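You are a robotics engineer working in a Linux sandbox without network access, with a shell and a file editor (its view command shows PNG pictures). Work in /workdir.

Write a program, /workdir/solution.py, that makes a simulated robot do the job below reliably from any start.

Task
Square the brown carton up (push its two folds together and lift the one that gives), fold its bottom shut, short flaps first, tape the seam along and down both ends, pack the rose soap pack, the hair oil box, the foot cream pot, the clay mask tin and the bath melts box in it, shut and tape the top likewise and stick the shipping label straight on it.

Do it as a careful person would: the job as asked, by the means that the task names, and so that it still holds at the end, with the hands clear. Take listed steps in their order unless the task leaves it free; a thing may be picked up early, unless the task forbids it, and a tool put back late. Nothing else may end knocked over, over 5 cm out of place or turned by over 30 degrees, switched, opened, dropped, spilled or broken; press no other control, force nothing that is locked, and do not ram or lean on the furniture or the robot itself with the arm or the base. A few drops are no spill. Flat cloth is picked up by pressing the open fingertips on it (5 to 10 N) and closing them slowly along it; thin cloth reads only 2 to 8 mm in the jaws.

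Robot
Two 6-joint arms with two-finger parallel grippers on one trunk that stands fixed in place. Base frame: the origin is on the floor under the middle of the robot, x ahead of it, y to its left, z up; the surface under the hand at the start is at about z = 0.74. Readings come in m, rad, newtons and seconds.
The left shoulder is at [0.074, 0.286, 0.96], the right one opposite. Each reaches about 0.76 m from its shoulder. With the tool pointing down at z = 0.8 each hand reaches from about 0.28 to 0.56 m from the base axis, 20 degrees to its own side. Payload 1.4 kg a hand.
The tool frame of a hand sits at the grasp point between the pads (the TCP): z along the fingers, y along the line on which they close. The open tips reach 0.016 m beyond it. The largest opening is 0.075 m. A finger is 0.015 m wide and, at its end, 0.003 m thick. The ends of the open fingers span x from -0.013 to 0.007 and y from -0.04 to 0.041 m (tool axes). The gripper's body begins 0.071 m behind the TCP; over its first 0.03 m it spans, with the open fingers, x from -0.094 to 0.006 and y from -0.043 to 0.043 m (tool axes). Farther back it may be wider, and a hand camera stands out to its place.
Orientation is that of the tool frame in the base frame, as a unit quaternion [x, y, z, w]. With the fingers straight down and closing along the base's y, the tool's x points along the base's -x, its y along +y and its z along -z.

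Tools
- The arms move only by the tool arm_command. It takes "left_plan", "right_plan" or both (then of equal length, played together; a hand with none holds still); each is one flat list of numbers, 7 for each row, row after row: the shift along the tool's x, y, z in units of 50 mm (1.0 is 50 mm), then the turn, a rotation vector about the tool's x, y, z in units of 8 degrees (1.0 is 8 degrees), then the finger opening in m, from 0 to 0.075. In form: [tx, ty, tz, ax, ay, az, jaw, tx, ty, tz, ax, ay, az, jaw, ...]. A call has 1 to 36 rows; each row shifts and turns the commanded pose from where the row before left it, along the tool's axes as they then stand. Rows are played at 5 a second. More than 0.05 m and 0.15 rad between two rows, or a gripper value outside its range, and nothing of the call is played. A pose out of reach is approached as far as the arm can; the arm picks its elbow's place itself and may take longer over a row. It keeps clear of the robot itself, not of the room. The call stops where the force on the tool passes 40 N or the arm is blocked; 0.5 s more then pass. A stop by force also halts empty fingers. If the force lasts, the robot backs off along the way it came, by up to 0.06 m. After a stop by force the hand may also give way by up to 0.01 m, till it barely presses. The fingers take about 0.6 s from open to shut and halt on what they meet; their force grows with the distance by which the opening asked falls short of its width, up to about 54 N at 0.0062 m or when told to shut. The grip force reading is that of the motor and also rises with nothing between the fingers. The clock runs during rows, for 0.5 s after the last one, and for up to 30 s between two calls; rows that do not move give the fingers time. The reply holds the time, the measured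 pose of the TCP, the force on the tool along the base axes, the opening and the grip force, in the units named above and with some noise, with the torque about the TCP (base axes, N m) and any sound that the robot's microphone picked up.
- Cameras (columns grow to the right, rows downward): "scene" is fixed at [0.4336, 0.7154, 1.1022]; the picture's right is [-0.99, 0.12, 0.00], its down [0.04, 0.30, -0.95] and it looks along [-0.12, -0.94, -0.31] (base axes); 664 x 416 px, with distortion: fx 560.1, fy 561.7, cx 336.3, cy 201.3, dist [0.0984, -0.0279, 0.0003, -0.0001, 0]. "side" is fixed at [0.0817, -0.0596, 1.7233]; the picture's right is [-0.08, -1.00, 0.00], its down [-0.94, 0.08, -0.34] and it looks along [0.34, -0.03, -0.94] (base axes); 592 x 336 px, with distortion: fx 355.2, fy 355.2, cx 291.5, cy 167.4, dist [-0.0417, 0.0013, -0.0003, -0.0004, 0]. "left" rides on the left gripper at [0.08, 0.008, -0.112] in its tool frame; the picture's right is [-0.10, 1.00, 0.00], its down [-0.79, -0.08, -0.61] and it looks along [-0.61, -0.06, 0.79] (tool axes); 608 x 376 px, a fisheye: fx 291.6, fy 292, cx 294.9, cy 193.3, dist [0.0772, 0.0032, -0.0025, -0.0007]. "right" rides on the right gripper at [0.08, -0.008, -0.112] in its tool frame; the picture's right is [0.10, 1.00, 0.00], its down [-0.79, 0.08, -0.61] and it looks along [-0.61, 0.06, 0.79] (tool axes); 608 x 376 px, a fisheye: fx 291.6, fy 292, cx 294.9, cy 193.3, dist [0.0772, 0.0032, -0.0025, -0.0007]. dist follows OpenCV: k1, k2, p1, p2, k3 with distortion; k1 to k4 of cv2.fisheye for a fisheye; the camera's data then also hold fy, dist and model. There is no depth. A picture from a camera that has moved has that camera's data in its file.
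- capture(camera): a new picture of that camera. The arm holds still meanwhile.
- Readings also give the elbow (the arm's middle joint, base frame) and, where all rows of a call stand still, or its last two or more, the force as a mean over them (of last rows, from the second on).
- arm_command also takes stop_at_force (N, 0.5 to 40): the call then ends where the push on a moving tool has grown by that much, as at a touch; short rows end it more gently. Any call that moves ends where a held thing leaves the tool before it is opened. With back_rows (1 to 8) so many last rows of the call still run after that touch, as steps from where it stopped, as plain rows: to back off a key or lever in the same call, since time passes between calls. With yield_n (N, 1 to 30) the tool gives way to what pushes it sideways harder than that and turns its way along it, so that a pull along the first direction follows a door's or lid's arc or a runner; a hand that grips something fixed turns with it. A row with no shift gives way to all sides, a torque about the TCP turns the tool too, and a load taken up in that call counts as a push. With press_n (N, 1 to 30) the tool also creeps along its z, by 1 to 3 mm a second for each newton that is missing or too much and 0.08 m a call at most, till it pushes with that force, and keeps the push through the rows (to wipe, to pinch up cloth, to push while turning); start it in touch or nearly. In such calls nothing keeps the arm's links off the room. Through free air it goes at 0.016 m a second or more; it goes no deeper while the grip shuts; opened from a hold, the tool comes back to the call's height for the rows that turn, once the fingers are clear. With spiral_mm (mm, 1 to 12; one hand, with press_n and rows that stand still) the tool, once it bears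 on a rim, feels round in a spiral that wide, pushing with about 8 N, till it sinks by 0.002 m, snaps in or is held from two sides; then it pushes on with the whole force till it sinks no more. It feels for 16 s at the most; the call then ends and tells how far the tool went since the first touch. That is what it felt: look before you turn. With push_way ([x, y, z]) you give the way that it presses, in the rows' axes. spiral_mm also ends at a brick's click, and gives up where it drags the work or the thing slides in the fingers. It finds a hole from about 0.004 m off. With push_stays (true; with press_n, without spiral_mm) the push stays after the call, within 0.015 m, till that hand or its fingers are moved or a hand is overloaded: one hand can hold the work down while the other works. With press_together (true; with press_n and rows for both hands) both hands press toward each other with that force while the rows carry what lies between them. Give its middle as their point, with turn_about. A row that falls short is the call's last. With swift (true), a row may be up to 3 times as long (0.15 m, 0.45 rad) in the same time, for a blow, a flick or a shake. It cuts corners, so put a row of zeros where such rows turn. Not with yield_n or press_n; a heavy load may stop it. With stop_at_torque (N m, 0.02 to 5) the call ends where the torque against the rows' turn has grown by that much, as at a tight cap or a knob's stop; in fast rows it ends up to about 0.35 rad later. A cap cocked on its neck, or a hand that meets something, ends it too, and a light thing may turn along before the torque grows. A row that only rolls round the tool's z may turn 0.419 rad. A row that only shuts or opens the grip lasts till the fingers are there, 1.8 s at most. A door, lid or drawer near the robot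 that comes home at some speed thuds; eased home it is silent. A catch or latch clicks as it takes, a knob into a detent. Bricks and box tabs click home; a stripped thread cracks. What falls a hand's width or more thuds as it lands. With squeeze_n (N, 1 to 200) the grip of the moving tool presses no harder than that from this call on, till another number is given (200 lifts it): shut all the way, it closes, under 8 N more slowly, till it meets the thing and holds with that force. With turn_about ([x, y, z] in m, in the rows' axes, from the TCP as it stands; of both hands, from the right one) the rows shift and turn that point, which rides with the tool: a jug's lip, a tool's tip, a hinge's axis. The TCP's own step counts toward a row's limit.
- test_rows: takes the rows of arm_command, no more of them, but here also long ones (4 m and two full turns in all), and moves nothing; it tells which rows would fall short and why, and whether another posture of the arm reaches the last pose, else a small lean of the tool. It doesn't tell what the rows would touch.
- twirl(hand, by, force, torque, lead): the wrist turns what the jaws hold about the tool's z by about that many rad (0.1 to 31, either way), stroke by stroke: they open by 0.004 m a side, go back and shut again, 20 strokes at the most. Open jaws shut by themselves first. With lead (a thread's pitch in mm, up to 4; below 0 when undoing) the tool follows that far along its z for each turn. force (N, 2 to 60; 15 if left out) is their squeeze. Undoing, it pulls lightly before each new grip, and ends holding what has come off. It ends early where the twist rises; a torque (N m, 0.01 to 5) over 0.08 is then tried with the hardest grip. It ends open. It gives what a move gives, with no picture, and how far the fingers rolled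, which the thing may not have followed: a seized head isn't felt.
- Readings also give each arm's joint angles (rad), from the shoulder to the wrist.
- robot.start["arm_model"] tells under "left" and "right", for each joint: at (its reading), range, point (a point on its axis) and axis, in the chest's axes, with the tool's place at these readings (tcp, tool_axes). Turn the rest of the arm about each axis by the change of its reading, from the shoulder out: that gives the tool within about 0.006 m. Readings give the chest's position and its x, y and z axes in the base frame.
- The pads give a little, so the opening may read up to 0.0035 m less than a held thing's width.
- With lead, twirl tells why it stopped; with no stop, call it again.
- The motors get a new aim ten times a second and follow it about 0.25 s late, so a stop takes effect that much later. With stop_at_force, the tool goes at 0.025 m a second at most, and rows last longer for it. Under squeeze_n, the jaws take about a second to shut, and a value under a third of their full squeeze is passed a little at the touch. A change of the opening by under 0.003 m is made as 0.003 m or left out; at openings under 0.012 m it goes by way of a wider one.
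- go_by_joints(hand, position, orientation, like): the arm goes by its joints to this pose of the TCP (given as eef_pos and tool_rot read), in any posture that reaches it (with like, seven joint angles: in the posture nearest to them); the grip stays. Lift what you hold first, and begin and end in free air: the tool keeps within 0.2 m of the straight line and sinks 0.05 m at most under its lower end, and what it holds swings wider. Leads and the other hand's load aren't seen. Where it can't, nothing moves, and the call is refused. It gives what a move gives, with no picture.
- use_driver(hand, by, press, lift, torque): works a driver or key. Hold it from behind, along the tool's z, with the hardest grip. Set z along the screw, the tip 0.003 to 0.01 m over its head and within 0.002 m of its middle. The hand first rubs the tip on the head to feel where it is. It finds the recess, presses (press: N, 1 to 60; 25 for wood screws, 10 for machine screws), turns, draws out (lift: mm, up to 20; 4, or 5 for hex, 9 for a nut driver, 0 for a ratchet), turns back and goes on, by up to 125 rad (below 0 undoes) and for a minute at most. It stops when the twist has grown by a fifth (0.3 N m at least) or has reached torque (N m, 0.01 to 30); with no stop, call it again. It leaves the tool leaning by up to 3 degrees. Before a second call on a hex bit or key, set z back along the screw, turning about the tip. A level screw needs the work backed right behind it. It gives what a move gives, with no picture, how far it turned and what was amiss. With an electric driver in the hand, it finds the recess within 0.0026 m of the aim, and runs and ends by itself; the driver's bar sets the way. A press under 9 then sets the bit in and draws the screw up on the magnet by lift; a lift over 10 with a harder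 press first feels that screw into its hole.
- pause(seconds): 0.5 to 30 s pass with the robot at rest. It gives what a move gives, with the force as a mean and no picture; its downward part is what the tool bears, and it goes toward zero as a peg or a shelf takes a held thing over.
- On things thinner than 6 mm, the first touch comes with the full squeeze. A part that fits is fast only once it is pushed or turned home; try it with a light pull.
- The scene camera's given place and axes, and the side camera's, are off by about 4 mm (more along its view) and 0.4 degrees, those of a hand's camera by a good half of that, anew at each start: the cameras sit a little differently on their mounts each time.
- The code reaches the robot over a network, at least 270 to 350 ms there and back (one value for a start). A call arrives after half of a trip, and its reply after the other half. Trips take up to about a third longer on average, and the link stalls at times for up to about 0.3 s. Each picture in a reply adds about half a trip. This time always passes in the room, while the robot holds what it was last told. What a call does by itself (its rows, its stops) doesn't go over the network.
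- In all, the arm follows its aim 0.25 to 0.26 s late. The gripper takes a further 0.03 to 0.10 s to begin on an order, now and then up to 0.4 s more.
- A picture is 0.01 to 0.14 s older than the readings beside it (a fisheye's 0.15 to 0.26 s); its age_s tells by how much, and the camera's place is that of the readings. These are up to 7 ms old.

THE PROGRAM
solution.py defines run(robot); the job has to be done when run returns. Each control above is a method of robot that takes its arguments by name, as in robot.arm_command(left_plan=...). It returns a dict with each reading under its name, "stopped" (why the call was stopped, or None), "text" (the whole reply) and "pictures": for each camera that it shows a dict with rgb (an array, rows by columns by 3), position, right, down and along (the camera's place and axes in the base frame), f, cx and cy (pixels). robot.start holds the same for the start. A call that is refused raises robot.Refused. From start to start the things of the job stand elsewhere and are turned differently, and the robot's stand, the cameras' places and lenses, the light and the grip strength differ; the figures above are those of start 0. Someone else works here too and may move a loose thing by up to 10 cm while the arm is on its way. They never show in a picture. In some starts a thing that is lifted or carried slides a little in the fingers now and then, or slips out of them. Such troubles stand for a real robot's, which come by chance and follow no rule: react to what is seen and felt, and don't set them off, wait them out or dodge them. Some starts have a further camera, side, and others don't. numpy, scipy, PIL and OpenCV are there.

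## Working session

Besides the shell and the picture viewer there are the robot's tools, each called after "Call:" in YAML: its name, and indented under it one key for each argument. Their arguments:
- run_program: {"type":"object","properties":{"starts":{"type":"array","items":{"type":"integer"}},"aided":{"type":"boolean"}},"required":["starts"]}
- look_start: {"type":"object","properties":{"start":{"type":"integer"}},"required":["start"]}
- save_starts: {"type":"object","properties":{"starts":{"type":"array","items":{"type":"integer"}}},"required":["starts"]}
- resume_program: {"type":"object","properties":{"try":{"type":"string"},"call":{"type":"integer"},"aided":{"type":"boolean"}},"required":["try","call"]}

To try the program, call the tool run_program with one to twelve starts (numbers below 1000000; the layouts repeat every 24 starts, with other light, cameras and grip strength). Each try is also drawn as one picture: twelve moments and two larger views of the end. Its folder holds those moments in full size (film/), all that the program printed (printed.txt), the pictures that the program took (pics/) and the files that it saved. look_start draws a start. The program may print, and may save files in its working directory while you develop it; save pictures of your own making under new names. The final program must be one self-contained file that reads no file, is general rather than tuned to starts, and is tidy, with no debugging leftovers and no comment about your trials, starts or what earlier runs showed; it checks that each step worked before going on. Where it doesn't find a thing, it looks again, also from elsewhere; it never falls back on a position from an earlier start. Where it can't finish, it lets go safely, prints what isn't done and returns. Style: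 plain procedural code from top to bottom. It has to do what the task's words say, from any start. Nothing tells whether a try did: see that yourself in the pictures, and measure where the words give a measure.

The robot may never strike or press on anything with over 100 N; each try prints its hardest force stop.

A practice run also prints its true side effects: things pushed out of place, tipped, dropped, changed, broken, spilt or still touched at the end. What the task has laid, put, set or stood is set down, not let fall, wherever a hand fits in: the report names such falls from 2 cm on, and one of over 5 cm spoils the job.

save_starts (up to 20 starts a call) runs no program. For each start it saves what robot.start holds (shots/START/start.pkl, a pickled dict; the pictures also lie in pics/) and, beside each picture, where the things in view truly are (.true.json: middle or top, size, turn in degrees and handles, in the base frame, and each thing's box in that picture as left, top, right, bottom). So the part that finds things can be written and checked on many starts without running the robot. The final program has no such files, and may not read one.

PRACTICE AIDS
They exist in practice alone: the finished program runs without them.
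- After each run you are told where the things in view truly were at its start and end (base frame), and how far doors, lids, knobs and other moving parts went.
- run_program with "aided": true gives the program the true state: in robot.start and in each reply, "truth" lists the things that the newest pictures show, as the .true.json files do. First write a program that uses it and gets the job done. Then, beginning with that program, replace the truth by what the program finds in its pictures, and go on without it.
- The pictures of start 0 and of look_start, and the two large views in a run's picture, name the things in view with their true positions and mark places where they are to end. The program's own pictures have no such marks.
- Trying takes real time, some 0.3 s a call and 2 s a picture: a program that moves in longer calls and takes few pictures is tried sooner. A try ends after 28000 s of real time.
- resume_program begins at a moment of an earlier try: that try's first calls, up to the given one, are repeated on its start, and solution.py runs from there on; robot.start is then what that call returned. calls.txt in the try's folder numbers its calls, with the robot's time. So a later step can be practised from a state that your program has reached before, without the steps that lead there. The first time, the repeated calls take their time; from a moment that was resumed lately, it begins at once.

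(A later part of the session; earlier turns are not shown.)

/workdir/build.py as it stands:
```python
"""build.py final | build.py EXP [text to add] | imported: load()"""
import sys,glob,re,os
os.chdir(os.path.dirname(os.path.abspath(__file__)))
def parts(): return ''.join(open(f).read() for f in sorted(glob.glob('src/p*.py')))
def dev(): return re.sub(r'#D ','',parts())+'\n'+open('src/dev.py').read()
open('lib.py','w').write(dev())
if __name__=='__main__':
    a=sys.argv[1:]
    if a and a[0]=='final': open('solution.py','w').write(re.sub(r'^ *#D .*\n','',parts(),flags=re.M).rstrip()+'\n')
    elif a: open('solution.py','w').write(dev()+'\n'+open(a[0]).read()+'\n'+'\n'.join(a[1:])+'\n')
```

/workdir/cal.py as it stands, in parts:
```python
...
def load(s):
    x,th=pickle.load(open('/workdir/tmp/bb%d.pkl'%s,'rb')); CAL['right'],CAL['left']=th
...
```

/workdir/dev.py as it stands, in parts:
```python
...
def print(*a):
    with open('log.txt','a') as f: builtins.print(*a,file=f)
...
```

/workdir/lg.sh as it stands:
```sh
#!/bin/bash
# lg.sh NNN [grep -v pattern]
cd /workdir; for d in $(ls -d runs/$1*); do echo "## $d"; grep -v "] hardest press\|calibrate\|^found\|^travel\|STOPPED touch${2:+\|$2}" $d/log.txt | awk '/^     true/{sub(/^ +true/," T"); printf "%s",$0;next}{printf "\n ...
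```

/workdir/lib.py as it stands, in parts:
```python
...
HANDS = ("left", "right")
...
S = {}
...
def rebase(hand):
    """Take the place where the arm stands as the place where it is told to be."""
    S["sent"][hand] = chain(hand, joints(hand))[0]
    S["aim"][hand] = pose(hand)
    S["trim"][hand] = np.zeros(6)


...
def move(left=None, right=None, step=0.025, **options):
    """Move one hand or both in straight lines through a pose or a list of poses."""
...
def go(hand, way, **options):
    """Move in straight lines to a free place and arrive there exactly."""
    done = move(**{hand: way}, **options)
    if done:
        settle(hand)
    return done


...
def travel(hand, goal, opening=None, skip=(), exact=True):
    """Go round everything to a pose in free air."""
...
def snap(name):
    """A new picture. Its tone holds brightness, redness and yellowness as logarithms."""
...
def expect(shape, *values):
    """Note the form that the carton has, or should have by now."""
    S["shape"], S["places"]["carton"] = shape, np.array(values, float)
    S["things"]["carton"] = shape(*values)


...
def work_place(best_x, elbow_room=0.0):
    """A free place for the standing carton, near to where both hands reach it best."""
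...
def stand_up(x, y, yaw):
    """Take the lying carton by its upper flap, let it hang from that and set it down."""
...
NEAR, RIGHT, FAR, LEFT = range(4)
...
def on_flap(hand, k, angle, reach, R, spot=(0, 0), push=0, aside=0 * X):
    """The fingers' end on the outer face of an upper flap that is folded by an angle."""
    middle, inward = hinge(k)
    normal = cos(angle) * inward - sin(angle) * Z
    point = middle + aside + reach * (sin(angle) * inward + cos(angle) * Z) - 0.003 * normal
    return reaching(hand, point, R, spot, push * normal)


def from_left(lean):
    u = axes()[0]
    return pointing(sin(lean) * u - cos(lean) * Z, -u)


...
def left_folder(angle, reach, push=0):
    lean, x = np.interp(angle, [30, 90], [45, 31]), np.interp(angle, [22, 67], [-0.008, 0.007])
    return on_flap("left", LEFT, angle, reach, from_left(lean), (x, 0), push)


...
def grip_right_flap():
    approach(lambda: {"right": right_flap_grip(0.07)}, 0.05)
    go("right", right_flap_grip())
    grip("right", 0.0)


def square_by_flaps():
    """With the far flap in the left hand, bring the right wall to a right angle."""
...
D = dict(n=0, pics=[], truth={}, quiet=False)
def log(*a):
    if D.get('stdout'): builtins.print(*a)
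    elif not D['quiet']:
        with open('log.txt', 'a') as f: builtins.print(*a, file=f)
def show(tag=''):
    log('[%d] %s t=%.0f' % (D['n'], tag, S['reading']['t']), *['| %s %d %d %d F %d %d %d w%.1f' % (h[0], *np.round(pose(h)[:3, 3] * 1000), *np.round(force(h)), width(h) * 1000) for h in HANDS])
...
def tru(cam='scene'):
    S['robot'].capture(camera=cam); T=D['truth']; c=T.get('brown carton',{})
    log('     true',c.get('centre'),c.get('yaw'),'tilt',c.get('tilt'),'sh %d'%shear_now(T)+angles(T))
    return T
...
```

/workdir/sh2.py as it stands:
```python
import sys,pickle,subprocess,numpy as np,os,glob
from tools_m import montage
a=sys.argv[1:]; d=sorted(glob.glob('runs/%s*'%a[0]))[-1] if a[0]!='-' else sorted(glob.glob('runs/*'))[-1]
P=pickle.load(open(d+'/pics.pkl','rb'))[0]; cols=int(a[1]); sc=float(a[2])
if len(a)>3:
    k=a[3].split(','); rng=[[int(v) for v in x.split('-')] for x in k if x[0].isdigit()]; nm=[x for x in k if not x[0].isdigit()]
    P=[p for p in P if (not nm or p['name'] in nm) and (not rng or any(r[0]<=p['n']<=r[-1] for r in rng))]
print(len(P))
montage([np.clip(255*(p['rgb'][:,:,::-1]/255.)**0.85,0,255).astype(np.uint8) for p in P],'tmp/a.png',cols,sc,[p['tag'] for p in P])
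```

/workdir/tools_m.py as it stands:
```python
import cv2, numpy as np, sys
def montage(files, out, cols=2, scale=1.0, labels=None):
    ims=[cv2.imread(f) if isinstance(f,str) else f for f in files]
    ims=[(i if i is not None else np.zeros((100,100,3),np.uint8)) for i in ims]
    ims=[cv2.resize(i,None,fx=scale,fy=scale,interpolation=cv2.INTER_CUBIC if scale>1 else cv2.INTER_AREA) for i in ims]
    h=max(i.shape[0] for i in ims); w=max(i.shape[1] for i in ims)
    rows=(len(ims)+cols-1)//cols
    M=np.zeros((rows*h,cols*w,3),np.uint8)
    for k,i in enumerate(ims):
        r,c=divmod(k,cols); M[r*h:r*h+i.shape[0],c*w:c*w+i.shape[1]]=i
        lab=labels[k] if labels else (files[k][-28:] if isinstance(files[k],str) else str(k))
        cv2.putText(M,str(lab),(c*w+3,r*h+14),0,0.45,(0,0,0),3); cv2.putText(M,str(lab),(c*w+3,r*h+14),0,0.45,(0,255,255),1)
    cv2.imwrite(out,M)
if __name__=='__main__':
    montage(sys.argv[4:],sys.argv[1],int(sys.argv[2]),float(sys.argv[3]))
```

View /workdir/tmp/a.png

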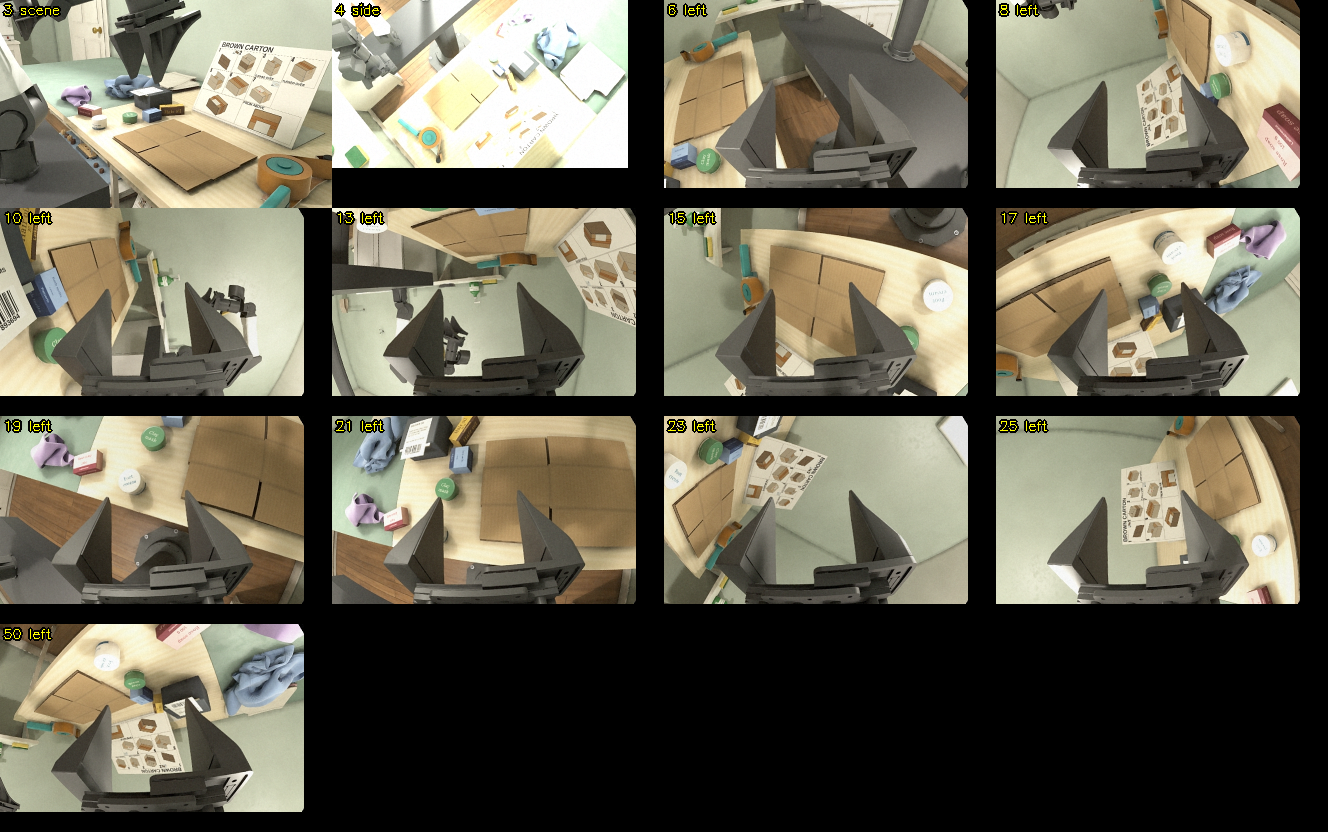

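```bash
cd /workdir && sed -n 140,166p runs/089_start6/calls.txt | cut -c1-200; for s in 3 13 0; do echo "## $s"; grep -A16 "^\[.*squared" runs/089_start$s/log.txt | grep -v "^travel\|^choose" | tr -s ' ' | cut -c1-150; done; ls runs/089_start6/film
```

```text
140 329.1 s arm_command
141 330.2 s arm_command
142 331.4 s arm_command
143 332.8 s arm_command
144 333.8 s arm_command
145 334.9 s arm_command
146 336.1 s arm_command
147 337.3 s arm_command
148 337.6 s capture
149 338.9 s arm_command
150 340.5 s arm_command
151 343.5 s arm_command
152 344.7 s arm_command
153 348.4 s arm_command
154 349.8 s arm_command
155 352.3 s arm_command
156 353.5 s arm_command
157 355.0 s arm_command
158 355.3 s capture
159 355.8 s capture
160 356.2 s capture
161 356.6 s capture
162 361.0 s arm_command
163 361.2 s capture
164 363.4 s arm_command
165 366.6 s arm_command
166 366.9 s capture
## 3
[146] squared t=326 | l 406 -91 974 F 0 0 0 w2.6 | r 406 -258 965 F 0 0 0 w2.6
 true [0.289, -0.203, 0.866] -59.0 tilt 90 sh 89 rB=2
 seen [ 0.352 -0.166 -58.097 89.17 1.341 0.138 -4.078 31.93 ] 0.42 err 22 20 yaw -17.1 sh 70 bB=-3
 searched [ 0.344 -0.203 -41.003 86.241 4.972 -2.715 -4.302 33.355] 0.54 err 14 -16 yaw -0.0 sh 70 bB=-3
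[164] right 90 t=355 | l 249 -122 902 F 1 -1 1 w49.6 | r 389 -230 924 F 4 -1 3 w0.0
 true [0.266, -0.247, 0.864] 5.0 tilt 90 sh 44 bB=-9 rB=14
 [167] STOPPED stopped in row 8 (right hand): the force on the tool passed its limit at 43 N (the readings are from
[167] deep t=361 | l 302 -168 926 F -4 3 2 w0.0 | r 395 -245 915 F -2 0 5 w0.3
 true [0.267, -0.25, 0.864] 3.0 tilt 90 sh 46 bB=-13 fB=-3 rB=17
 seen [ 0.348 -0.203 -38.422 79.283 2.447 62.475 -0.489 41.777] 0.27 err 24 1 yaw -37.4 sh 66 bB=-6 rB=6
 searched [ 0.338 -0.208 -1.484 78.451 3.914 60.703 -6.95 41.081] 0.58 err 14 -4 yaw -0.5 sh 66 bB=-6 rB=6
== 3 at call 174 t=374 fold the short bottom flaps
 [185] STOPPED stopped in row 4 (right hand): the force on the tool passed its limit at 47 N (the readings are from
[185] chord t=397 | l 246 -121 958 F 0 0 -1 w2.3 | r 275 -224 965 F -2 -1 17 w0.6
## 13
[228] squared t=487 | l 410 -98 967 F 0 0 2 w3.2 | r 415 -263 964 F -2 0 0 w2.5
 true [0.297, -0.211, 0.864] -59.0 tilt 90 sh 89
 seen [ 0.361 -0.17 -58.062 91.451 -3.494 0.012 2.734 44.058] 0.44 err 27 24 yaw -19.1 sh 71 bB=-14
 searched [ 0.334 -0.193 -39.64 73.041 -1.581 0.111 -13.832 45.896] 0.68 err 0 1 yaw -0.6 sh 71 bB=-14
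[246] right 90 t=517 | l 238 -115 900 F -1 1 2 w49.7 | r 383 -226 925 F 4 0 4 w0.0
 true [0.267, -0.24, 0.864] 1.0 tilt 90 sh 48 bB=-14 rB=21
 [249] STOPPED stopped in row 8 (right hand): the force on the tool passed its limit at 46 N (the readings are from
[249] deep t=523 | l 281 -148 897 F -2 5 -1 w0.0 | r 393 -236 916 F 1 0 4 w0.2
 true [0.267, -0.247, 0.864] 7.0 tilt 90 sh 64 bB=-16 fB=-6 rB=18
 seen [ 0.328 -0.19 -40.919 74.589 -0.512 86.766 -17.742 64.977] 0.20 err 43 -19 yaw -47.9 sh 70 bB=-14 rB=7
 searched [ 0.328 -0.19 -40.919 74.589 -0.512 86.766 -17.742 64.977] 0.20 err 43 -19 yaw -47.9 sh 70 bB=-14 rB=7
## 0
[147] squared t=331 | l 414 -99 968 F 1 -1 2 w2.6 | r 421 -268 965 F 3 0 2 w2.6
 true [0.302, -0.215, 0.865] -58.0 tilt 90 sh 89 bB=-2
 seen [ 0.363 -0.178 -58.464 90.879 -0.404 -0.243 -2.115 29.054] 0.35 err 26 21 yaw -17.5 sh 71 bB=-12
 searched [ 0.337 -0.194 -41.809 73.883 -1.045 -1.697 -11.374 18.604] 0.63 err -1 5 yaw -0.8 sh 71 bB=-12
[165] right 90 t=360 | l 242 -106 897 F -3 4 0 w49.8 | r 379 -228 932 F 0 -2 7 w0.0
 true [0.279, -0.253, 0.864] -39.0 tilt 90 sh 87 bB=-13
[168] deep t=366 | l 291 -148 898 F 1 -4 4 w0.0 | r 385 -235 897 F -1 2 4 w0.0
 true [0.292, -0.262, 0.864] -40.0 tilt 90 sh 89 bB=-13 lB=125 rB=119
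 seen [ 0.34 -0.196 -38.029 76.121 -4.183 66.975 -13.597 59.669] 0.44 err -10 11 yaw -0.0 sh 87 bB=-13 lB=76 rB=72
 searched [ 0.348 -0.205 -38.169 87.401 -0.816 72.095 -14.149 74.145] 0.74 err -2 1 yaw -0.2 sh 87 bB=-13 lB=76 rB=72
== 3 at call 175 t=380 fold the short bottom flaps
[188] chord t=406 | l 324 -83 959 F -1 2 4 w2.6 | r 296 -183 927 F 0 0 1 w0.0
 true [0.296, -0.266, 0.864] -38.0 tilt 90 sh 87 bB=-9 rB=93
 seen [ 0.348 -0.206 -38.64 88.029 -1.217 89.283 88.927 89.058] 0.83 err 0 2 yaw -0.6 sh 87
00_0s.png
01_41s.png
02_71s.png
03_114s.png
04_157s.png
05_225s.png
06_248s.png
07_313s.png
08_326s.png
09_400s.png
10_441s.png
11_494s.png
```

```bash
cd /workdir && cat exp/r.py exp/on.py; cat > tmp/x1.py <<'EOF'
def a():
    stand_up(*work_place(0.37)); grip_right_flap(); square_by_flaps(); show('let go'); tru(); snap('scene')
    travel("left", left_folder(-25, 0.11), 0.0, exact=False); show('travelled'); tru(); snap('scene')
    move(left=left_folder(-18, 0.062)); show('-18'); tru(); snap('scene')
    for angle in (0,15,30,45):
        move(left=left_folder(angle, 0.06),step=0.015); show('%d'%angle); tru(); snap('scene')
EOF
python3 build.py exp/r.py "FROM='089_start6';MARK='2';STEPS=dict(a=lambda:a())" "$(cat tmp/x1.py)"
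```

```text
import glob
def run(robot):
    restore(robot, glob.glob('/workdir/runs/%s_start%d' % (FROM, start_no()))[0], MARK)
    try:
        for name, step in STEPS.items(): step(); mark(name)
    except Failed as e: log('FAILED', e)
    finally: save_pics()
import glob
def run(robot):
    restore(robot, glob.glob('/workdir/runs/%s_start%d' % (FROM, start_no()))[0], MARK)
    try:
        for f in FIRST: f()
        for k in range(D['k']+len(FIRST[:1]), UPTO+1): attempt(*JOB[k][1:]); mark('%d' % k, JOB[k][0])
    except Failed as e: log('FAILED', e)
    finally: save_pics()
```

Call:
resume_program:
  try: "089_start6"
  call: 114
  aided: true

```text
start 6: the program crashed; ended at 287 s after 0 calls; force stops 0; side effects: none; picture: runs/090_start6/film.png
truly, at the start (base frame, m): brown carton middle [0.525, -0.155, 0.742], turned -90.0 degrees; rose soap pack middle [0.443, 0.167, 0.754], turned 77.0 degrees; brown carton inside top [0.483, -0.155, 0.818], turned -90.0 degrees; hair oil box middle [0.535, 0.183, 0.757], turned 78.0 degrees; foot cream pot middle [0.4, -0.02, 0.759], turned -7.0 degrees; clay mask tin middle [0.543, 0.063, 0.754], turned 20.0 degrees; bath melts box middle [0.421, 0.079, 0.758], turned 4.0 degrees; shipping label middle [0.64, 0.115, 0.815], turned -90.0 degrees; purple face cloth middle [0.452, 0.385, 0.768], its own corners [[0.475, 0.497, 0.743], [0.511, 0.38, 0.745], [0.418, 0.271, 0.743], [0.516, 0.402, 0.786]], 21% lying open; brown carton left bottom flap middle [0.443, -0.125, 0.748], turned to 0.0 degrees (shut 90.0, open 0.0); brown carton front bottom flap middle [0.439, -0.155, 0.742], turned to 0.0 degrees (shut 90.0, open 0.0); brown carton back bottom flap middle [0.439, -0.305, 0.751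], turned to 0.0 degrees (shut 90.0, open 0.0); brown carton left wall middle [0.525, -0.125, 0.748], turned to 2.0 degrees (shut 90.0, open 0.0); brown carton right bottom flap middle [0.443, -0.335, 0.744], turned to -0.0 degrees (shut 90.0, open 0.0); brown carton back wall middle [0.525, -0.305, 0.751], turned to 178.0 degrees (shut 90.0, open 0.0); brown carton left top flap middle [0.607, -0.125, 0.748], turned to 0.0 degrees (shut 90.0, open 0.0)
truly, at the end (base frame, m): brown carton middle [0.529, -0.167, 0.742], turned -90.0 degrees; rose soap pack middle [0.443, 0.167, 0.754], turned 77.0 degrees; brown carton inside top [0.487, -0.168, 0.818], turned -90.0 degrees; hair oil box middle [0.535, 0.183, 0.757], turned 78.0 degrees; foot cream pot middle [0.397, -0.007, 0.759], turned -5.0 degrees; clay mask tin middle [0.543, 0.063, 0.754], turned 20.0 degrees; bath melts box middle [0.421, 0.079, 0.758], turned 4.0 degrees; shipping label middle [0.64, 0.115, 0.815], turned -90.0 degrees; brown carton back bottom flap middle [0.443, -0.167, 0.895], turned to 0.0 degrees (shut 90.0, open 0.0); brown carton right wall middle [0.529, -0.274, 0.819], turned to 90.3 degrees (shut 90.0, open 0.0); brown carton back wall middle [0.529, -0.166, 0.895], turned to 89.7 degrees (shut 90.0, open 0.0); brown carton left bottom flap middle [0.446, -0.061, 0.819], turned to 1.3 degrees (shut 90.0, open 0.0); brown carton right bottom flap middle [0.447, -0.274, 0.819], turned to -0.0 degrees (shut 90.0, open 0.0); brown carton right top flap middle [0.612, -0.273, 0.819], turned to -0.0 degrees (shut 90.0, open 0.0); brown carton back top flap middle [0.615, -0.166, 0.895], turned to 0.0 degrees (shut 90.0, open 0.0); brown carton left wall middle [0.528, -0.06, 0.819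], turned to 90.3 degrees (shut 90.0, open 0.0)
truly, parts that move: brown carton left bottom flap turns from 90 (shut) to 0 (open) degrees: 0 at the start, 0 to 1.3 on the way, 1.3 at the end; brown carton front bottom flap turns from 90 (shut) to 0 (open) degrees: 0 at the start, 0 to 0.1 on the way, 0 at the end; brown carton back bottom flap turns from 90 (shut) to 0 (open) degrees: 0 at the start, 0 to 0 on the way, 0 at the end; brown carton left wall turns from 90 (shut) to 0 (open) degrees: 2 at the start, 2 to 102 on the way, 90.3 at the end; brown carton right bottom flap turns from 90 (shut) to 0 (open) degrees: -0 at the start, -0 to -0 on the way, -0 at the end; brown carton back wall turns from 90 (shut) to 0 (open) degrees: 178 at the start, 46.6 to 178 on the way, 89.7 at the end; brown carton left top flap turns from 90 (shut) to 0 (open) degrees: 0 at the start, 0 to 0 on the way, -0 at the end; brown carton right wall turns from 90 (shut) to 0 (open) degrees: 2 at the start, 2 to 133.4 on the way, 90.3 at the end
Traceback (most recent call last):
  File "solution.py", line 2730, in run
    restore(robot, glob.glob('/workdir/runs/%s_start%d' % (FROM, start_no()))[0], MARK)
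                   ~~~~~~~~~~~~~~~~~~~~~~~~~~~~~~~~~~~~~~~~~~~~~~~~~~~~~~~~~~^^^
IndexError: list index out of range
```

```bash
cd /workdir; ./lg.sh 090; python3 sh2.py 090 4 0.5 scene,147-300
```

```text
## runs/090_start6

  File "solution.py", line 2730, in run
    restore(robot, glob.glob('/workdir/runs/%s_start%d' % (FROM, start_no()))[0], MARK)
                   ~~~~~~~~~~~~~~~~~~~~~~~~~~~~~~~~~~~~~~~~~~~~~~~~~~~~~~~~~~^^^
IndexError: list index out of rangegrep: runs/090_start6/log.txt: No such file or directory
Traceback (most recent call last):
  File "/workdir/sh2.py", line 4, in <module>
    P=pickle.load(open(d+'/pics.pkl','rb'))[0]; cols=int(a[1]); sc=float(a[2])
                  ~~~~^^^^^^^^^^^^^^^^^^^^
FileNotFoundError: [Errno 2] No such file or directory: 'runs/090_start6/pics.pkl'
```

```bash
cd /workdir && python3 build.py exp/r.py "FROM='089';MARK='2';STEPS=dict(a=lambda:a())" "$(cat tmp/x1.py)"
```

```text
(no output)
```

Call:
resume_program:
  try: "089_start6"
  call: 114
  aided: true

```text
start 6: the program ran to its end; ended at 356 s after 56 calls; force stops 0; side effects: order carton right bottom is still touched; order carton left bottom is still touched; order carton back bottom is still touched; picture: runs/091_start6/film.png
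truly, at the start (base frame, m): brown carton middle [0.525, -0.155, 0.742], turned -90.0 degrees; rose soap pack middle [0.443, 0.167, 0.754], turned 77.0 degrees; brown carton inside top [0.483, -0.155, 0.818], turned -90.0 degrees; hair oil box middle [0.535, 0.183, 0.757], turned 78.0 degrees; foot cream pot middle [0.4, -0.02, 0.759], turned -7.0 degrees; clay mask tin middle [0.543, 0.063, 0.754], turned 20.0 degrees; bath melts box middle [0.421, 0.079, 0.758], turned 4.0 degrees; shipping label middle [0.64, 0.115, 0.815], turned -90.0 degrees; purple face cloth middle [0.452, 0.385, 0.768], its own corners [[0.475, 0.497, 0.743], [0.511, 0.38, 0.745], [0.418, 0.271, 0.743], [0.516, 0.402, 0.786]], 21% lying open; brown carton left bottom flap middle [0.443, -0.125, 0.748], turned to 0.0 degrees (shut 90.0, open 0.0); brown carton front bottom flap middle [0.439, -0.155, 0.742], turned to 0.0 degrees (shut 90.0, open 0.0); brown carton back bottom flap middle [0.439, -0.305, 0.751], turned to 0.0 degrees (shut 90.0, open 0.0); brown carton left wall middle [0.525, -0.125, 0.748], turned to 2.0 degrees (shut 90.0, open 0.0); brown carton right bottom flap middle [0.443, -0.335, 0.744], turned to -0.0 degrees (shut 90.0, open 0.0); brown carton back wall middle [0.525, -0.305, 0.751], turned to 178.0 degrees (shut 90.0, open 0.0); brown carton left top flap middle [0.607, -0.125, 0.748], turned to 0.0 degrees (shut 90.0, open 0.0)
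truly, at the end (base frame, m): brown carton middle [0.361, -0.271, 0.864], turned -32.0 degrees; rose soap pack middle [0.443, 0.167, 0.754], turned 77.0 degrees; brown carton inside top [0.401, -0.206, 0.906], turned -32.0 degrees; hair oil box middle [0.535, 0.183, 0.757], turned 78.0 degrees; foot cream pot middle [0.397, -0.007, 0.759], turned -5.0 degrees; clay mask tin middle [0.543, 0.063, 0.754], turned 20.0 degrees; bath melts box middle [0.421, 0.079, 0.758], turned 4.0 degrees; shipping label middle [0.64, 0.115, 0.815], turned -90.0 degrees; brown carton right bottom flap middle [0.512, -0.282, 0.946], turned to 4.0 degrees (shut 90.0, open 0.0); brown carton left bottom flap middle [0.335, -0.171, 0.946], turned to 2.9 degrees (shut 90.0, open 0.0); brown carton right wall middle [0.514, -0.284, 0.864], turned to 66.1 degrees (shut 90.0, open 0.0); brown carton back bottom flap middle [0.488, -0.182, 0.95], turned to -2.8 degrees (shut 90.0, open 0.0); brown carton left wall middle [0.334, -0.17, 0.864], turned to 66.1 degrees (shut 90.0, open 0.0); brown carton back wall middle [0.487, -0.183, 0.864], turned to 113.9 degrees (shut 90.0, open 0.0); brown carton front bottom flap middle [0.361, -0.271, 0.95], turned to 0.0 degrees (shut 90.0, open 0.0); brown carton right top flap middle [0.514, -0.284, 0.782], turned to -0.0 degrees (shut 90.0, open 0.0)
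truly, parts that move: brown carton left bottom flap turns from 90 (shut) to 0 (open) degrees: 0 at the start, 0 to 4.7 on the way, 2.9 at the end; brown carton front bottom flap turns from 90 (shut) to 0 (open) degrees: 0 at the start, 0 to 0 on the way, 0 at the end; brown carton back bottom flap turns from 90 (shut) to 0 (open) degrees: 0 at the start, -16.3 to 0 on the way, -2.8 at the end; brown carton left wall turns from 90 (shut) to 0 (open) degrees: 2 at the start, 2 to 90.3 on the way, 66.1 at the end; brown carton right bottom flap turns from 90 (shut) to 0 (open) degrees: -0 at the start, -0.1 to 4 on the way, 4 at the end; brown carton back wall turns from 90 (shut) to 0 (open) degrees: 178 at the start, 89.7 to 178 on the way, 113.9 at the end; brown carton left top flap turns from 90 (shut) to 0 (open) degrees: 0 at the start, 0 to 0 on the way, -0 at the end; brown carton right wall turns from 90 (shut) to 0 (open) degrees: 90.3 at the start, 66.1 to 90.3 on the way, 66.1 at the end
```

```bash
cd /workdir; ./lg.sh 091; python3 sh2.py 091 4 0.5 scene,147-300
```

```text
## runs/091_start6

choose left gripping [25. 35.] ease 0.029
 seen [ 0.53 -0.169 -89.655 90.432] 0.77 err 1 -2 yaw 0.3 sh 90
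 [124] STOPPED stopped in row 2 (left hand): the held thing left the tool; the commanded pose is now the measured o
[126] pinch t=312 | l 437 -127 924 F 0 -2 0 w3.4 | r 244 -420 1030 F 1 0 0 w0.0 T [0.518, -0.166, 0.747] -90.0 tilt 5 sh 89 bB=-16
part 1
[128] hanging t=316 | l 504 -84 1035 F -6 4 -3 w3.2 | r 244 -420 1030 F 0 1 0 w0.0 T [0.382, -0.222, 0.97] -53.0 tilt 103 sh 89 bB=-6
[131] down t=320 | l 483 -102 966 F 3 -3 2 w3.2 | r 244 -420 1030 F 1 0 0 w0.0 T [0.372, -0.22, 0.864] -55.0 tilt 90 sh 86 bB=-2
 seen [ 0.442 -0.176 -55.875 88.745 -3.333 -0.702 0.14 -1.133] 0.70 err 5 3 yaw -0.9 sh 86 bB=-2
 seen [ 0.438 -0.179 -54.249 87.139 0.648 -0.967 -5.728 -0.559] 0.76 err 1 0 yaw -0.2 sh 86 bB=-2
[147] squared t=337 | l 484 -101 966 F 1 -2 0 w3.2 | r 500 -271 965 F -5 1 0 w2.6 T [0.377, -0.226, 0.864] -54.0 tilt 90 sh 89 bB=-2
[150] let go t=340 | l 452 -48 1012 F 3 -3 1 w30.2 | r 500 -271 965 F -5 0 1 w2.6 T [0.377, -0.227, 0.864] -54.0 tilt 90 sh 89 bB=-2
[153] travelled t=344 | l 341 -39 1012 F 2 -2 2 w0.0 | r 500 -271 965 F -3 0 1 w2.6 T [0.377, -0.227, 0.864] -54.0 tilt 90 sh 89 bB=-2
[156] -18 t=346 | l 352 -54 968 F -2 1 0 w0.0 | r 500 -271 965 F -2 0 1 w2.6 T [0.377, -0.227, 0.864] -54.0 tilt 90 sh 89 bB=-2
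[159] 0 t=348 | l 366 -76 975 F -2 4 -1 w0.0 | r 500 -271 965 F -2 -1 1 w2.6 T [0.377, -0.227, 0.864] -54.0 tilt 90 sh 89 bB=-2
[162] 15 t=350 | l 373 -86 972 F -3 5 -1 w0.0 | r 501 -273 965 F -2 0 -1 w2.6 T [0.373, -0.234, 0.865] -50.0 tilt 90 sh 85 bB=-2 lB=4
[165] 30 t=352 | l 383 -99 970 F -4 6 -1 w0.0 | r 501 -273 965 F -1 0 0 w2.6 T [0.354, -0.257, 0.864] -33.0 tilt 90 sh 69 bB=-2 lB=3
[168] 45 t=355 | l 393 -115 969 F -7 6 3 w0.0 | r 509 -281 965 F 2 -3 1 w2.6 T [0.361, -0.271, 0.864] -32.0 tilt 90 sh 66 bB=-2 lB=2 rB=3
== a3 at call 170 t=355 

7
```

View /workdir/tmp/a.png

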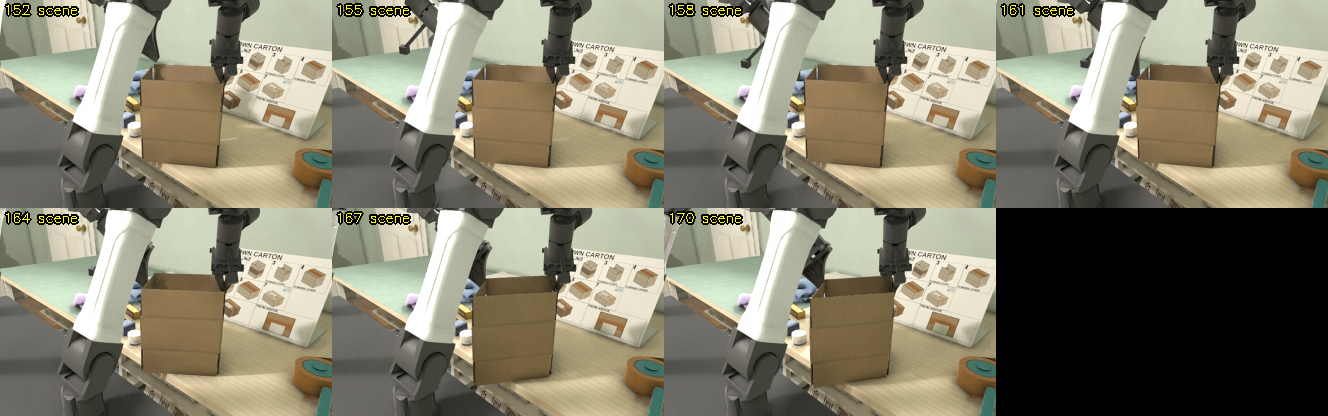

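```bash
cd /workdir && ls runs | tail -30 | tr '\n' ' '; for d in runs/07[0-9]* runs/08[0-5]*; do [ -f $d/log.txt ] && grep -H "right 90" -A1 $d/log.txt | tr -s ' ' | cut -c1-150; done | tail -20
```

```text
084_start20 084_start21 084_start22 084_start23 084_start3 084_start4 084_start6 085_start0 085_start13 085_start20 085_start21 085_start22 085_start3 085_start4 085_start6 086_start0 086_start4 086_start6 087_start4 088_start4 089_start0 089_start13 089_start16 089_start20 089_start21 089_start3 089_start6 089_start9 090_start6 091_start6 runs/082_start20/log.txt:[196] right 90 t=432 | l 320 -78 900 F -2 3 0 w49.7 | r 416 -226 924 F 5 -2 6 w0.0
runs/082_start20/log.txt- true [0.323, -0.225, 0.864] -57.0 tilt 90 sh 89 bB=-4 lB=55 rB=93
runs/082_start6/log.txt:[159] right 90 t=345 | l 359 -84 900 F -1 1 1 w49.9 | r 468 -225 926 F 3 -1 8 w0.0
runs/082_start6/log.txt- true [0.371, -0.232, 0.864] -53.0 tilt 90 sh 90 lB=48 rB=91
```

```bash
cd /workdir && grep -B22 -A4 "right 90" runs/082_start6/log.txt | grep -v "^travel\|^choose" | tr -s ' ' | cut -c1-160; diff <(sed -n '/^def right_flap_grip/,/^def long_flap_grip/p;/^def on_flap/,/^def from_left/p;/^def reaching/,/^def feel/p;/^def fold_short_flaps/,/^def fold_spread/p' runs/082_start6/solution.py) <(sed -n '/^def right_flap_grip/,/^def long_flap_grip/p;/^def on_flap/,/^def from_left/p;/^def reaching/,/^def feel/p;/^def fold_short_flaps/,/^def fold_spread/p' lib.py); grep -l "right 90" runs/*/log.txt | tr '\n' ' '
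```

```text
 true [0.524, -0.183, 0.742] -88.0 tilt 0 sh 134
 seen [ 0.53 -0.187 -88.513 91.733] 0.77 err 0 0 yaw -0.5 sh 92
== 2 at call 109 t=268 square the carton up
 seen [ 0.529 -0.189 -88.378 92.645] 0.73 err -1 -2 yaw -0.4 sh 92
 [118] STOPPED stopped in row 4 (left hand): the held thing left the tool; the commanded pose is now the measured o
[120] pinch t=294 | l 435 -146 923 F 0 0 0 w4.2 | r 241 -417 1031 F 0 0 0 w74.6
 true [0.514, -0.185, 0.748] -88.0 tilt 6 sh 90 bB=-14
part 1
[122] hanging t=298 | l 502 -82 1036 F -6 3 -4 w2.6 | r 241 -417 1031 F 0 0 0 w74.6
 true [0.38, -0.219, 0.977] -54.0 tilt 104 sh 90 bB=-4
[125] down t=302 | l 480 -101 966 F 4 -3 2 w2.6 | r 241 -417 1031 F 0 0 0 w74.6
 true [0.371, -0.222, 0.866] -55.0 tilt 90 sh 89
 seen [ 0.441 -0.176 -56.466 90.699 -3.399 -0.958 1.583 0.036] 0.70 err 7 2 yaw -1.5 sh 89
 seen [ 0.437 -0.178 -55.067 89.427 1.565 -1.691 -5.763 -2.554] 0.70 err 1 0 yaw -0.1 sh 89
[141] squared t=318 | l 482 -100 966 F 2 -2 0 w2.6 | r 495 -268 964 F 0 0 -1 w2.6
 true [0.373, -0.221, 0.866] -55.0 tilt 90 sh 89
 seen [ 0.435 -0.184 -52.812 88.557 1.363 0.185 -4.501 55.396] 0.62 err 0 1 yaw 0.2 sh 87 lB=48
[159] right 90 t=345 | l 359 -84 900 F -1 1 1 w49.9 | r 468 -225 926 F 3 -1 8 w0.0
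 true [0.371, -0.232, 0.864] -53.0 tilt 90 sh 90 lB=48 rB=91
[162] deep t=350 | l 394 -130 891 F 4 -7 2 w0.0 | r 495 -220 907 F -4 5 18 w0.0
 true [0.391, -0.21, 0.864] -55.0 tilt 92 sh 89 lB=130 rB=112
 seen [ 0.442 -0.177 -56.893 91.744 -0.916 66.944 -7.813 75.924] 0.72 err 0 1 yaw 0.1 sh 91 bB=-3 lB=78 rB=67
runs/060_start6/log.txt runs/061_start6/log.txt runs/082_start20/log.txt runs/082_start6/log.txt runs/089_start0/log.txt runs/089_start13/log.txt runs/089_start3/log.txt runs/089_start6/log.txt 
```

```bash
cd /workdir && cat > tmp/t2.py <<'EOF'
import pickle,sys
for d,lo,hi in (('082_start6',125,175),('082_start20',165,200),('089_start6',135,162),('091_start6',147,171),('089_start3',135,160)):
    P=pickle.load(open('runs/%s/pics.pkl'%d,'rb'))[0]; last=None
    for p in P:
        if lo<=p['n']<=hi:
            s=' '.join('%s=%.1f'%(''.join(w[0] for w in k[13:].split()),t['now']) for k,t in sorted(p['truth'].items()) if 'now' in t and 'carton' in k)
            if last is None or p['n']>last+2: print(d,p['n'],s)
            last=p['n']
EOF
python3 tmp/t2.py; python3 - <<'EOF'
import pickle
P=pickle.load(open('/workdir/runs/091_start6/pics.pkl','rb'))[0]
for k,t in P[-1]['truth'].items():
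    if 'carton' in k: print(k,{a:b for a,b in t.items() if a not in('name','box')})
EOF
```

```text
082_start6 127 bbf=-1.9 btf=0.6 bw=90.5 fbf=0.7 lbf=0.1 lw=89.5 rbf=-0.0 rw=89.5
082_start6 152 bbf=-1.6 bw=92.2 fbf=0.5 lbf=48.9 ltf=-0.0 lw=87.8 rbf=1.0 rw=87.8
082_start6 166 bbf=-3.9 bw=88.1 fbf=0.4 lbf=78.3 ltf=-0.0 lw=91.9 rbf=67.7 rw=91.9
082_start20 165 bbf=-2.9 btf=0.8 bw=92.4 fbf=0.1 lbf=-0.0 lw=87.6 rbf=0.1 rw=87.6
082_start20 189 bbf=-4.1 bw=91.5 fbf=0.1 lbf=55.5 ltf=-0.0 lw=88.5 rbf=1.5 rw=88.5
089_start6 135 bbf=-2.8 btf=0.5 bw=92.7 fbf=0.0 lbf=1.3 lw=87.3 rbf=-0.0 rw=87.3
089_start6 158 bbf=-3.8 bw=115.1 fbf=0.0 lbf=1.1 ltf=-0.0 lw=64.9 rbf=1.3 rw=64.9
091_start6 152 bbf=-2.6 bw=90.6 fbf=0.0 lbf=1.3 lw=89.4 rbf=0.1 rtf=-0.0 rw=89.4
091_start6 155 bbf=-2.6 bw=90.6 fbf=0.0 lbf=1.3 lw=89.4 rbf=0.1 rtf=-0.0 rw=89.4
091_start6 158 bbf=-2.6 bw=90.6 fbf=0.0 lbf=1.3 lw=89.4 rbf=0.1 rtf=-0.0 rw=89.4
091_start6 161 bbf=-2.6 bw=90.6 fbf=0.0 lbf=1.3 lw=89.4 rbf=0.1 rtf=-0.0 rw=89.4
091_start6 164 bbf=-2.6 bw=94.6 fbf=0.0 lbf=4.4 lw=85.4 rbf=1.2 rtf=-0.0 rw=85.4
091_start6 167 bbf=-2.8 bw=110.7 fbf=0.0 lbf=3.2 lw=69.3 rbf=1.1 rtf=-0.0 rw=69.3
091_start6 170 bbf=-2.8 bw=113.9 fbf=0.0 lbf=2.9 lw=66.1 rbf=4.0 rtf=-0.0 rw=66.1
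089_start3 136 bbf=-2.1 btf=0.0 bw=96.2 fbf=0.8 lbf=-0.0 lw=83.8 rbf=-0.0 rw=83.8
089_start3 157 bbf=-3.7 bw=109.7 fbf=0.1 lbf=0.8 ltf=0.2 lw=70.3 rbf=0.5 rw=70.3
brown carton {'centre': [0.361, -0.271, 0.864], 'size': [0.21, 0.096, 0.004], 'yaw': -32.0, 'tilt': 90, 'foot_top_z': [0.816, 0.912]}
brown carton inside {'top': [0.401, -0.206, 0.906], 'size': [0.198, 0.138], 'yaw': -32.0}
brown carton right bottom flap {'centre': [0.512, -0.282, 0.946], 'handles': [[0.491, -0.294, 0.976]], 'moves': 'turns', 'axis': [-0.83, -0.56, 0.0], 'pivot': [0.514, -0.284, 0.908], 'now': 4.0, 'shut_open': [90.0, 0.0]}
brown carton left bottom flap {'centre': [0.335, -0.171, 0.946], 'handles': [[0.356, -0.159, 0.976]], 'moves': 'turns', 'axis': [0.83, 0.56, 0.0], 'pivot': [0.334, -0.17, 0.908], 'now': 2.9, 'shut_open': [90.0, 0.0]}
brown carton right wall {'centre': [0.514, -0.284, 0.864], 'moves': 'turns', 'axis': [0.0, 0.0, 1.0], 'pivot': [0.451, -0.325, 0.864], 'now': 66.1, 'shut_open': [90.0, 0.0]}
brown carton back bottom flap {'centre': [0.488, -0.182, 0.95], 'handles': [[0.517, -0.198, 0.98]], 'moves': 'turns', 'axis': [0.85, -0.53, 0.0], 'pivot': [0.487, -0.183, 0.912], 'now': -2.8, 'shut_open': [90.0, 0.0]}
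brown carton left wall {'centre': [0.334, -0.17, 0.864], 'moves': 'turns', 'axis': [0.0, 0.0, 1.0], 'pivot': [0.397, -0.129, 0.864], 'now': 66.1, 'shut_open': [90.0, 0.0]}
brown carton back wall {'centre': [0.487, -0.183, 0.864], 'moves': 'turns', 'axis': [0.0, 0.0, 1.0], 'pivot': [0.575, -0.24, 0.864], 'now': 113.9, 'shut_open': [90.0, 0.0]}
brown carton front bottom flap {'centre': [0.361, -0.271, 0.95], 'handles': [[0.332, -0.253, 0.98]], 'moves': 'turns', 'axis': [-0.85, 0.53, 0.0], 'pivot': [0.361, -0.271, 0.912], 'now': 0.0, 'shut_open': [90.0, 0.0]}
brown carton right top flap {'centre': [0.514, -0.284, 0.782], 'handles': [[0.514, -0.284, 0.752]], 'moves': 'turns', 'axis': [0.83, 0.56, 0.0], 'pivot': [0.514, -0.284, 0.82], 'now': -0.0, 'shut_open': [90.0, 0.0]}
```

```bash
cd /workdir && cat > tmp/x1.py <<'EOF'
def parts():
    T=tru(); log('      ',' '.join('%s=%.1f'%(''.join(w[0] for w in k[13:].split()),t['now']) for k,t in sorted(T.items()) if 'now' in t and 'carton' in k))
def setup():
    S['reading']=S['robot'].start; S['jaw'].update(left=0.03,right=0.0)
    for h in HANDS: rebase(h)
    expect(standing,0.439,-0.182,-54.2,90,0,0,-3,0); D['n']=150
def left_folder(angle, reach, push=0):
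    lean, x = np.interp(angle, [10, 90], [72, 31]), np.interp(angle, [22, 67], [0, 0.007])
    return on_flap("left", LEFT, angle, reach, from_left(lean), (x, 0), push)
def a():
    setup()
    travel("left", left_folder(-25, 0.09), 0.0, exact=False)
    go("left",left_folder(-18, 0.062)); show('-18')
    for angle in (0,6,12,18,24,30,45,60):
        move(left=left_folder(angle, 0.06),step=0.015); show('%d'%angle); parts()
EOF
python3 build.py exp/r.py "FROM='089';MARK='2';STEPS=dict(a=lambda:a())" "$(cat tmp/x1.py)"; head -3 runs/091_start6/calls.txt; sed -n 148,152p runs/091_start6/calls.txt; wc -l runs/091_start6/calls.txt
```

```text
1 1.7 s arm_command
2 4.7 s arm_command
3 5.0 s capture
148 337.1 s capture
149 338.5 s arm_command
150 340.1 s arm_command
151 340.4 s capture
152 340.8 s capture
170 runs/091_start6/calls.txt
```

Call:
resume_program:
  try: "091_start6"
  call: 150
  aided: true

```text
start 6: the program ran to its end; ended at 360 s after 20 calls; force stops 0; side effects: order carton right bottom is still touched; order carton left bottom is still touched; order carton back bottom is still touched; picture: runs/092_start6/film.png
truly, at the start (base frame, m): brown carton middle [0.525, -0.155, 0.742], turned -90.0 degrees; rose soap pack middle [0.443, 0.167, 0.754], turned 77.0 degrees; brown carton inside top [0.483, -0.155, 0.818], turned -90.0 degrees; hair oil box middle [0.535, 0.183, 0.757], turned 78.0 degrees; foot cream pot middle [0.4, -0.02, 0.759], turned -7.0 degrees; clay mask tin middle [0.543, 0.063, 0.754], turned 20.0 degrees; bath melts box middle [0.421, 0.079, 0.758], turned 4.0 degrees; shipping label middle [0.64, 0.115, 0.815], turned -90.0 degrees; purple face cloth middle [0.452, 0.385, 0.768], its own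 corners [[0.475, 0.497, 0.743], [0.511, 0.38, 0.745], [0.418, 0.271, 0.743], [0.516, 0.402, 0.786]], 21% lying open; brown carton left bottom flap middle [0.443, -0.125, 0.748], turned to 0.0 degrees (shut 90.0, open 0.0); brown carton front bottom flap middle [0.439, -0.155, 0.742], turned to 0.0 degrees (shut 90.0, open 0.0); brown carton back bottom flap middle [0.439, -0.305, 0.751], turned to 0.0 degrees (shut 90.0, open 0.0); brown carton left wall middle [0.525, -0.125, 0.748], turned to 2.0 degrees (shut 90.0, open 0.0); brown carton right bottom flap middle [0.443, -0.335, 0.744], turned to -0.0 degrees (shut 90.0, open 0.0); brown carton back wall middle [0.525, -0.305, 0.751], turned to 178.0 degrees (shut 90.0, open 0.0); brown carton left top flap middle [0.607, -0.125, 0.748], turned to 0.0 degrees (shut 90.0, open 0.0)
truly, at the end (base frame, m): brown carton middle [0.36, -0.277, 0.864], turned -29.0 degrees; rose soap pack middle [0.443, 0.167, 0.754], turned 77.0 degrees; brown carton inside top [0.397, -0.21, 0.906], turned -29.0 degrees; hair oil box middle [0.535, 0.183, 0.757], turned 78.0 degrees; foot cream pot middle [0.397, -0.007, 0.759], turned -5.0 degrees; clay mask tin middle [0.543, 0.063, 0.754], turned 20.0 degrees; bath melts box middle [0.421, 0.079, 0.758], turned 4.0 degrees; shipping label middle [0.64, 0.115, 0.815], turned -90.0 degrees; brown carton right bottom flap middle [0.514, -0.284, 0.947], turned to 4.5 degrees (shut 90.0, open 0.0); brown carton left bottom flap middle [0.332, -0.184, 0.946], turned to 4.9 degrees (shut 90.0, open 0.0); brown carton back bottom flap middle [0.489, -0.184, 0.95], turned to -11.2 degrees (shut 90.0, open 0.0); brown carton right wall middle [0.516, -0.286, 0.864], turned to 62.8 degrees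 (shut 90.0, open 0.0); brown carton left wall middle [0.33, -0.182, 0.864], turned to 62.8 degrees (shut 90.0, open 0.0); brown carton back wall middle [0.486, -0.19, 0.864], turned to 117.2 degrees (shut 90.0, open 0.0); brown carton front bottom flap middle [0.36, -0.277, 0.95], turned to 0.0 degrees (shut 90.0, open 0.0); brown carton right top flap middle [0.516, -0.286, 0.782], turned to -0.0 degrees (shut 90.0, open 0.0)
truly, parts that move: brown carton left bottom flap turns from 90 (shut) to 0 (open) degrees: 0 at the start, 0 to 9.3 on the way, 4.9 at the end; brown carton front bottom flap turns from 90 (shut) to 0 (open) degrees: 0 at the start, 0 to 0 on the way, 0 at the end; brown carton back bottom flap turns from 90 (shut) to 0 (open) degrees: 0 at the start, -16.3 to 0 on the way, -11.2 at the end; brown carton left wall turns from 90 (shut) to 0 (open) degrees: 2 at the start, 2 to 90.3 on the way, 62.8 at the end; brown carton right bottom flap turns from 90 (shut) to 0 (open) degrees: -0 at the start, -0.1 to 4.5 on the way, 4.5 at the end; brown carton back wall turns from 90 (shut) to 0 (open) degrees: 178 at the start, 89.7 to 178 on the way, 117.2 at the end; brown carton left top flap turns from 90 (shut) to 0 (open) degrees: 0 at the start, 0 to 0 on the way, -0 at the end; brown carton right wall turns from 90 (shut) to 0 (open) degrees: 90.3 at the start, 62.8 to 90.3 on the way, 62.8 at the end
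```

```bash
cd /workdir; ./lg.sh 092
```

```text
## runs/092_start6

[154] -18 t=347 | l 355 -66 972 F -2 3 1 w0.0 | r 500 -272 965 F -3 0 2 w2.6
[155] 0 t=348 | l 365 -82 977 F -3 2 0 w0.0 | r 500 -272 965 F -2 0 1 w2.6 T [0.377, -0.227, 0.864] -54.0 tilt 90 sh 89 bB=-2
 bbf=-2.6 bw=90.6 fbf=0.0 lbf=1.3 lw=89.4 rbf=0.2 rtf=-0.0 rw=89.4
[157] 6 t=350 | l 369 -88 977 F -3 4 0 w0.0 | r 500 -272 965 F -2 -1 1 w2.6 T [0.377, -0.228, 0.865] -53.0 tilt 90 sh 89 bB=-2 lB=5
 bbf=-2.6 bw=90.5 fbf=0.0 lbf=5.6 lw=89.5 rbf=0.7 rtf=-0.0 rw=89.5
[159] 12 t=351 | l 373 -93 978 F -3 4 -1 w0.0 | r 501 -273 965 F -1 -1 0 w2.6 T [0.379, -0.231, 0.865] -54.0 tilt 90 sh 89 bB=-2 lB=8
 bbf=-2.6 bw=90.5 fbf=0.0 lbf=8.2 lw=89.5 rbf=1.6 rtf=-0.0 rw=89.5
[161] 18 t=353 | l 378 -99 978 F -3 5 0 w0.0 | r 503 -275 965 F -2 -1 0 w2.6 T [0.359, -0.255, 0.865] -37.0 tilt 90 sh 72 bB=-2 lB=4
 bbf=-2.6 bw=107.1 fbf=0.0 lbf=4.0 lw=72.9 rbf=1.8 rtf=-0.0 rw=72.9
[163] 24 t=354 | l 383 -106 980 F -2 4 0 w0.0 | r 502 -275 965 F -2 -1 1 w2.6 T [0.355, -0.262, 0.864] -33.0 tilt 90 sh 68 bB=-2
 bbf=-2.6 bw=111.4 fbf=0.0 lbf=1.4 lw=68.6 rbf=1.4 rtf=-0.0 rw=68.6
[165] 30 t=356 | l 387 -112 979 F -2 5 0 w0.0 | r 502 -275 965 F -1 0 1 w2.6 T [0.354, -0.262, 0.864] -32.0 tilt 90 sh 68 bB=-3
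 bbf=-3.7 bw=111.9 fbf=0.0 lbf=1.7 lw=68.1 rbf=1.4 rtf=-0.0 rw=68.1
[167] 45 t=358 | l 396 -128 975 F -4 5 2 w0.0 | r 506 -278 965 F 0 -1 1 w2.6 T [0.356, -0.27, 0.864] -30.0 tilt 90 sh 65 bB=-6 lB=2 rB=2
 bbf=-6.5 bw=114.8 fbf=0.0 lbf=2.3 lw=65.2 rbf=2.9 rtf=-0.0 rw=65.2
[169] 60 t=359 | l 404 -143 969 F -4 5 5 w0.0 | r 510 -283 965 F 2 -2 -1 w2.6 T [0.36, -0.277, 0.864] -29.0 tilt 90 sh 62 bB=-11 lB=4 rB=4
 bbf=-11.2 bw=117.2 fbf=0.0 lbf=4.9 lw=62.8 rbf=4.5 rtf=-0.0 rw=62.8
== a3 at call 170 t=359 
```

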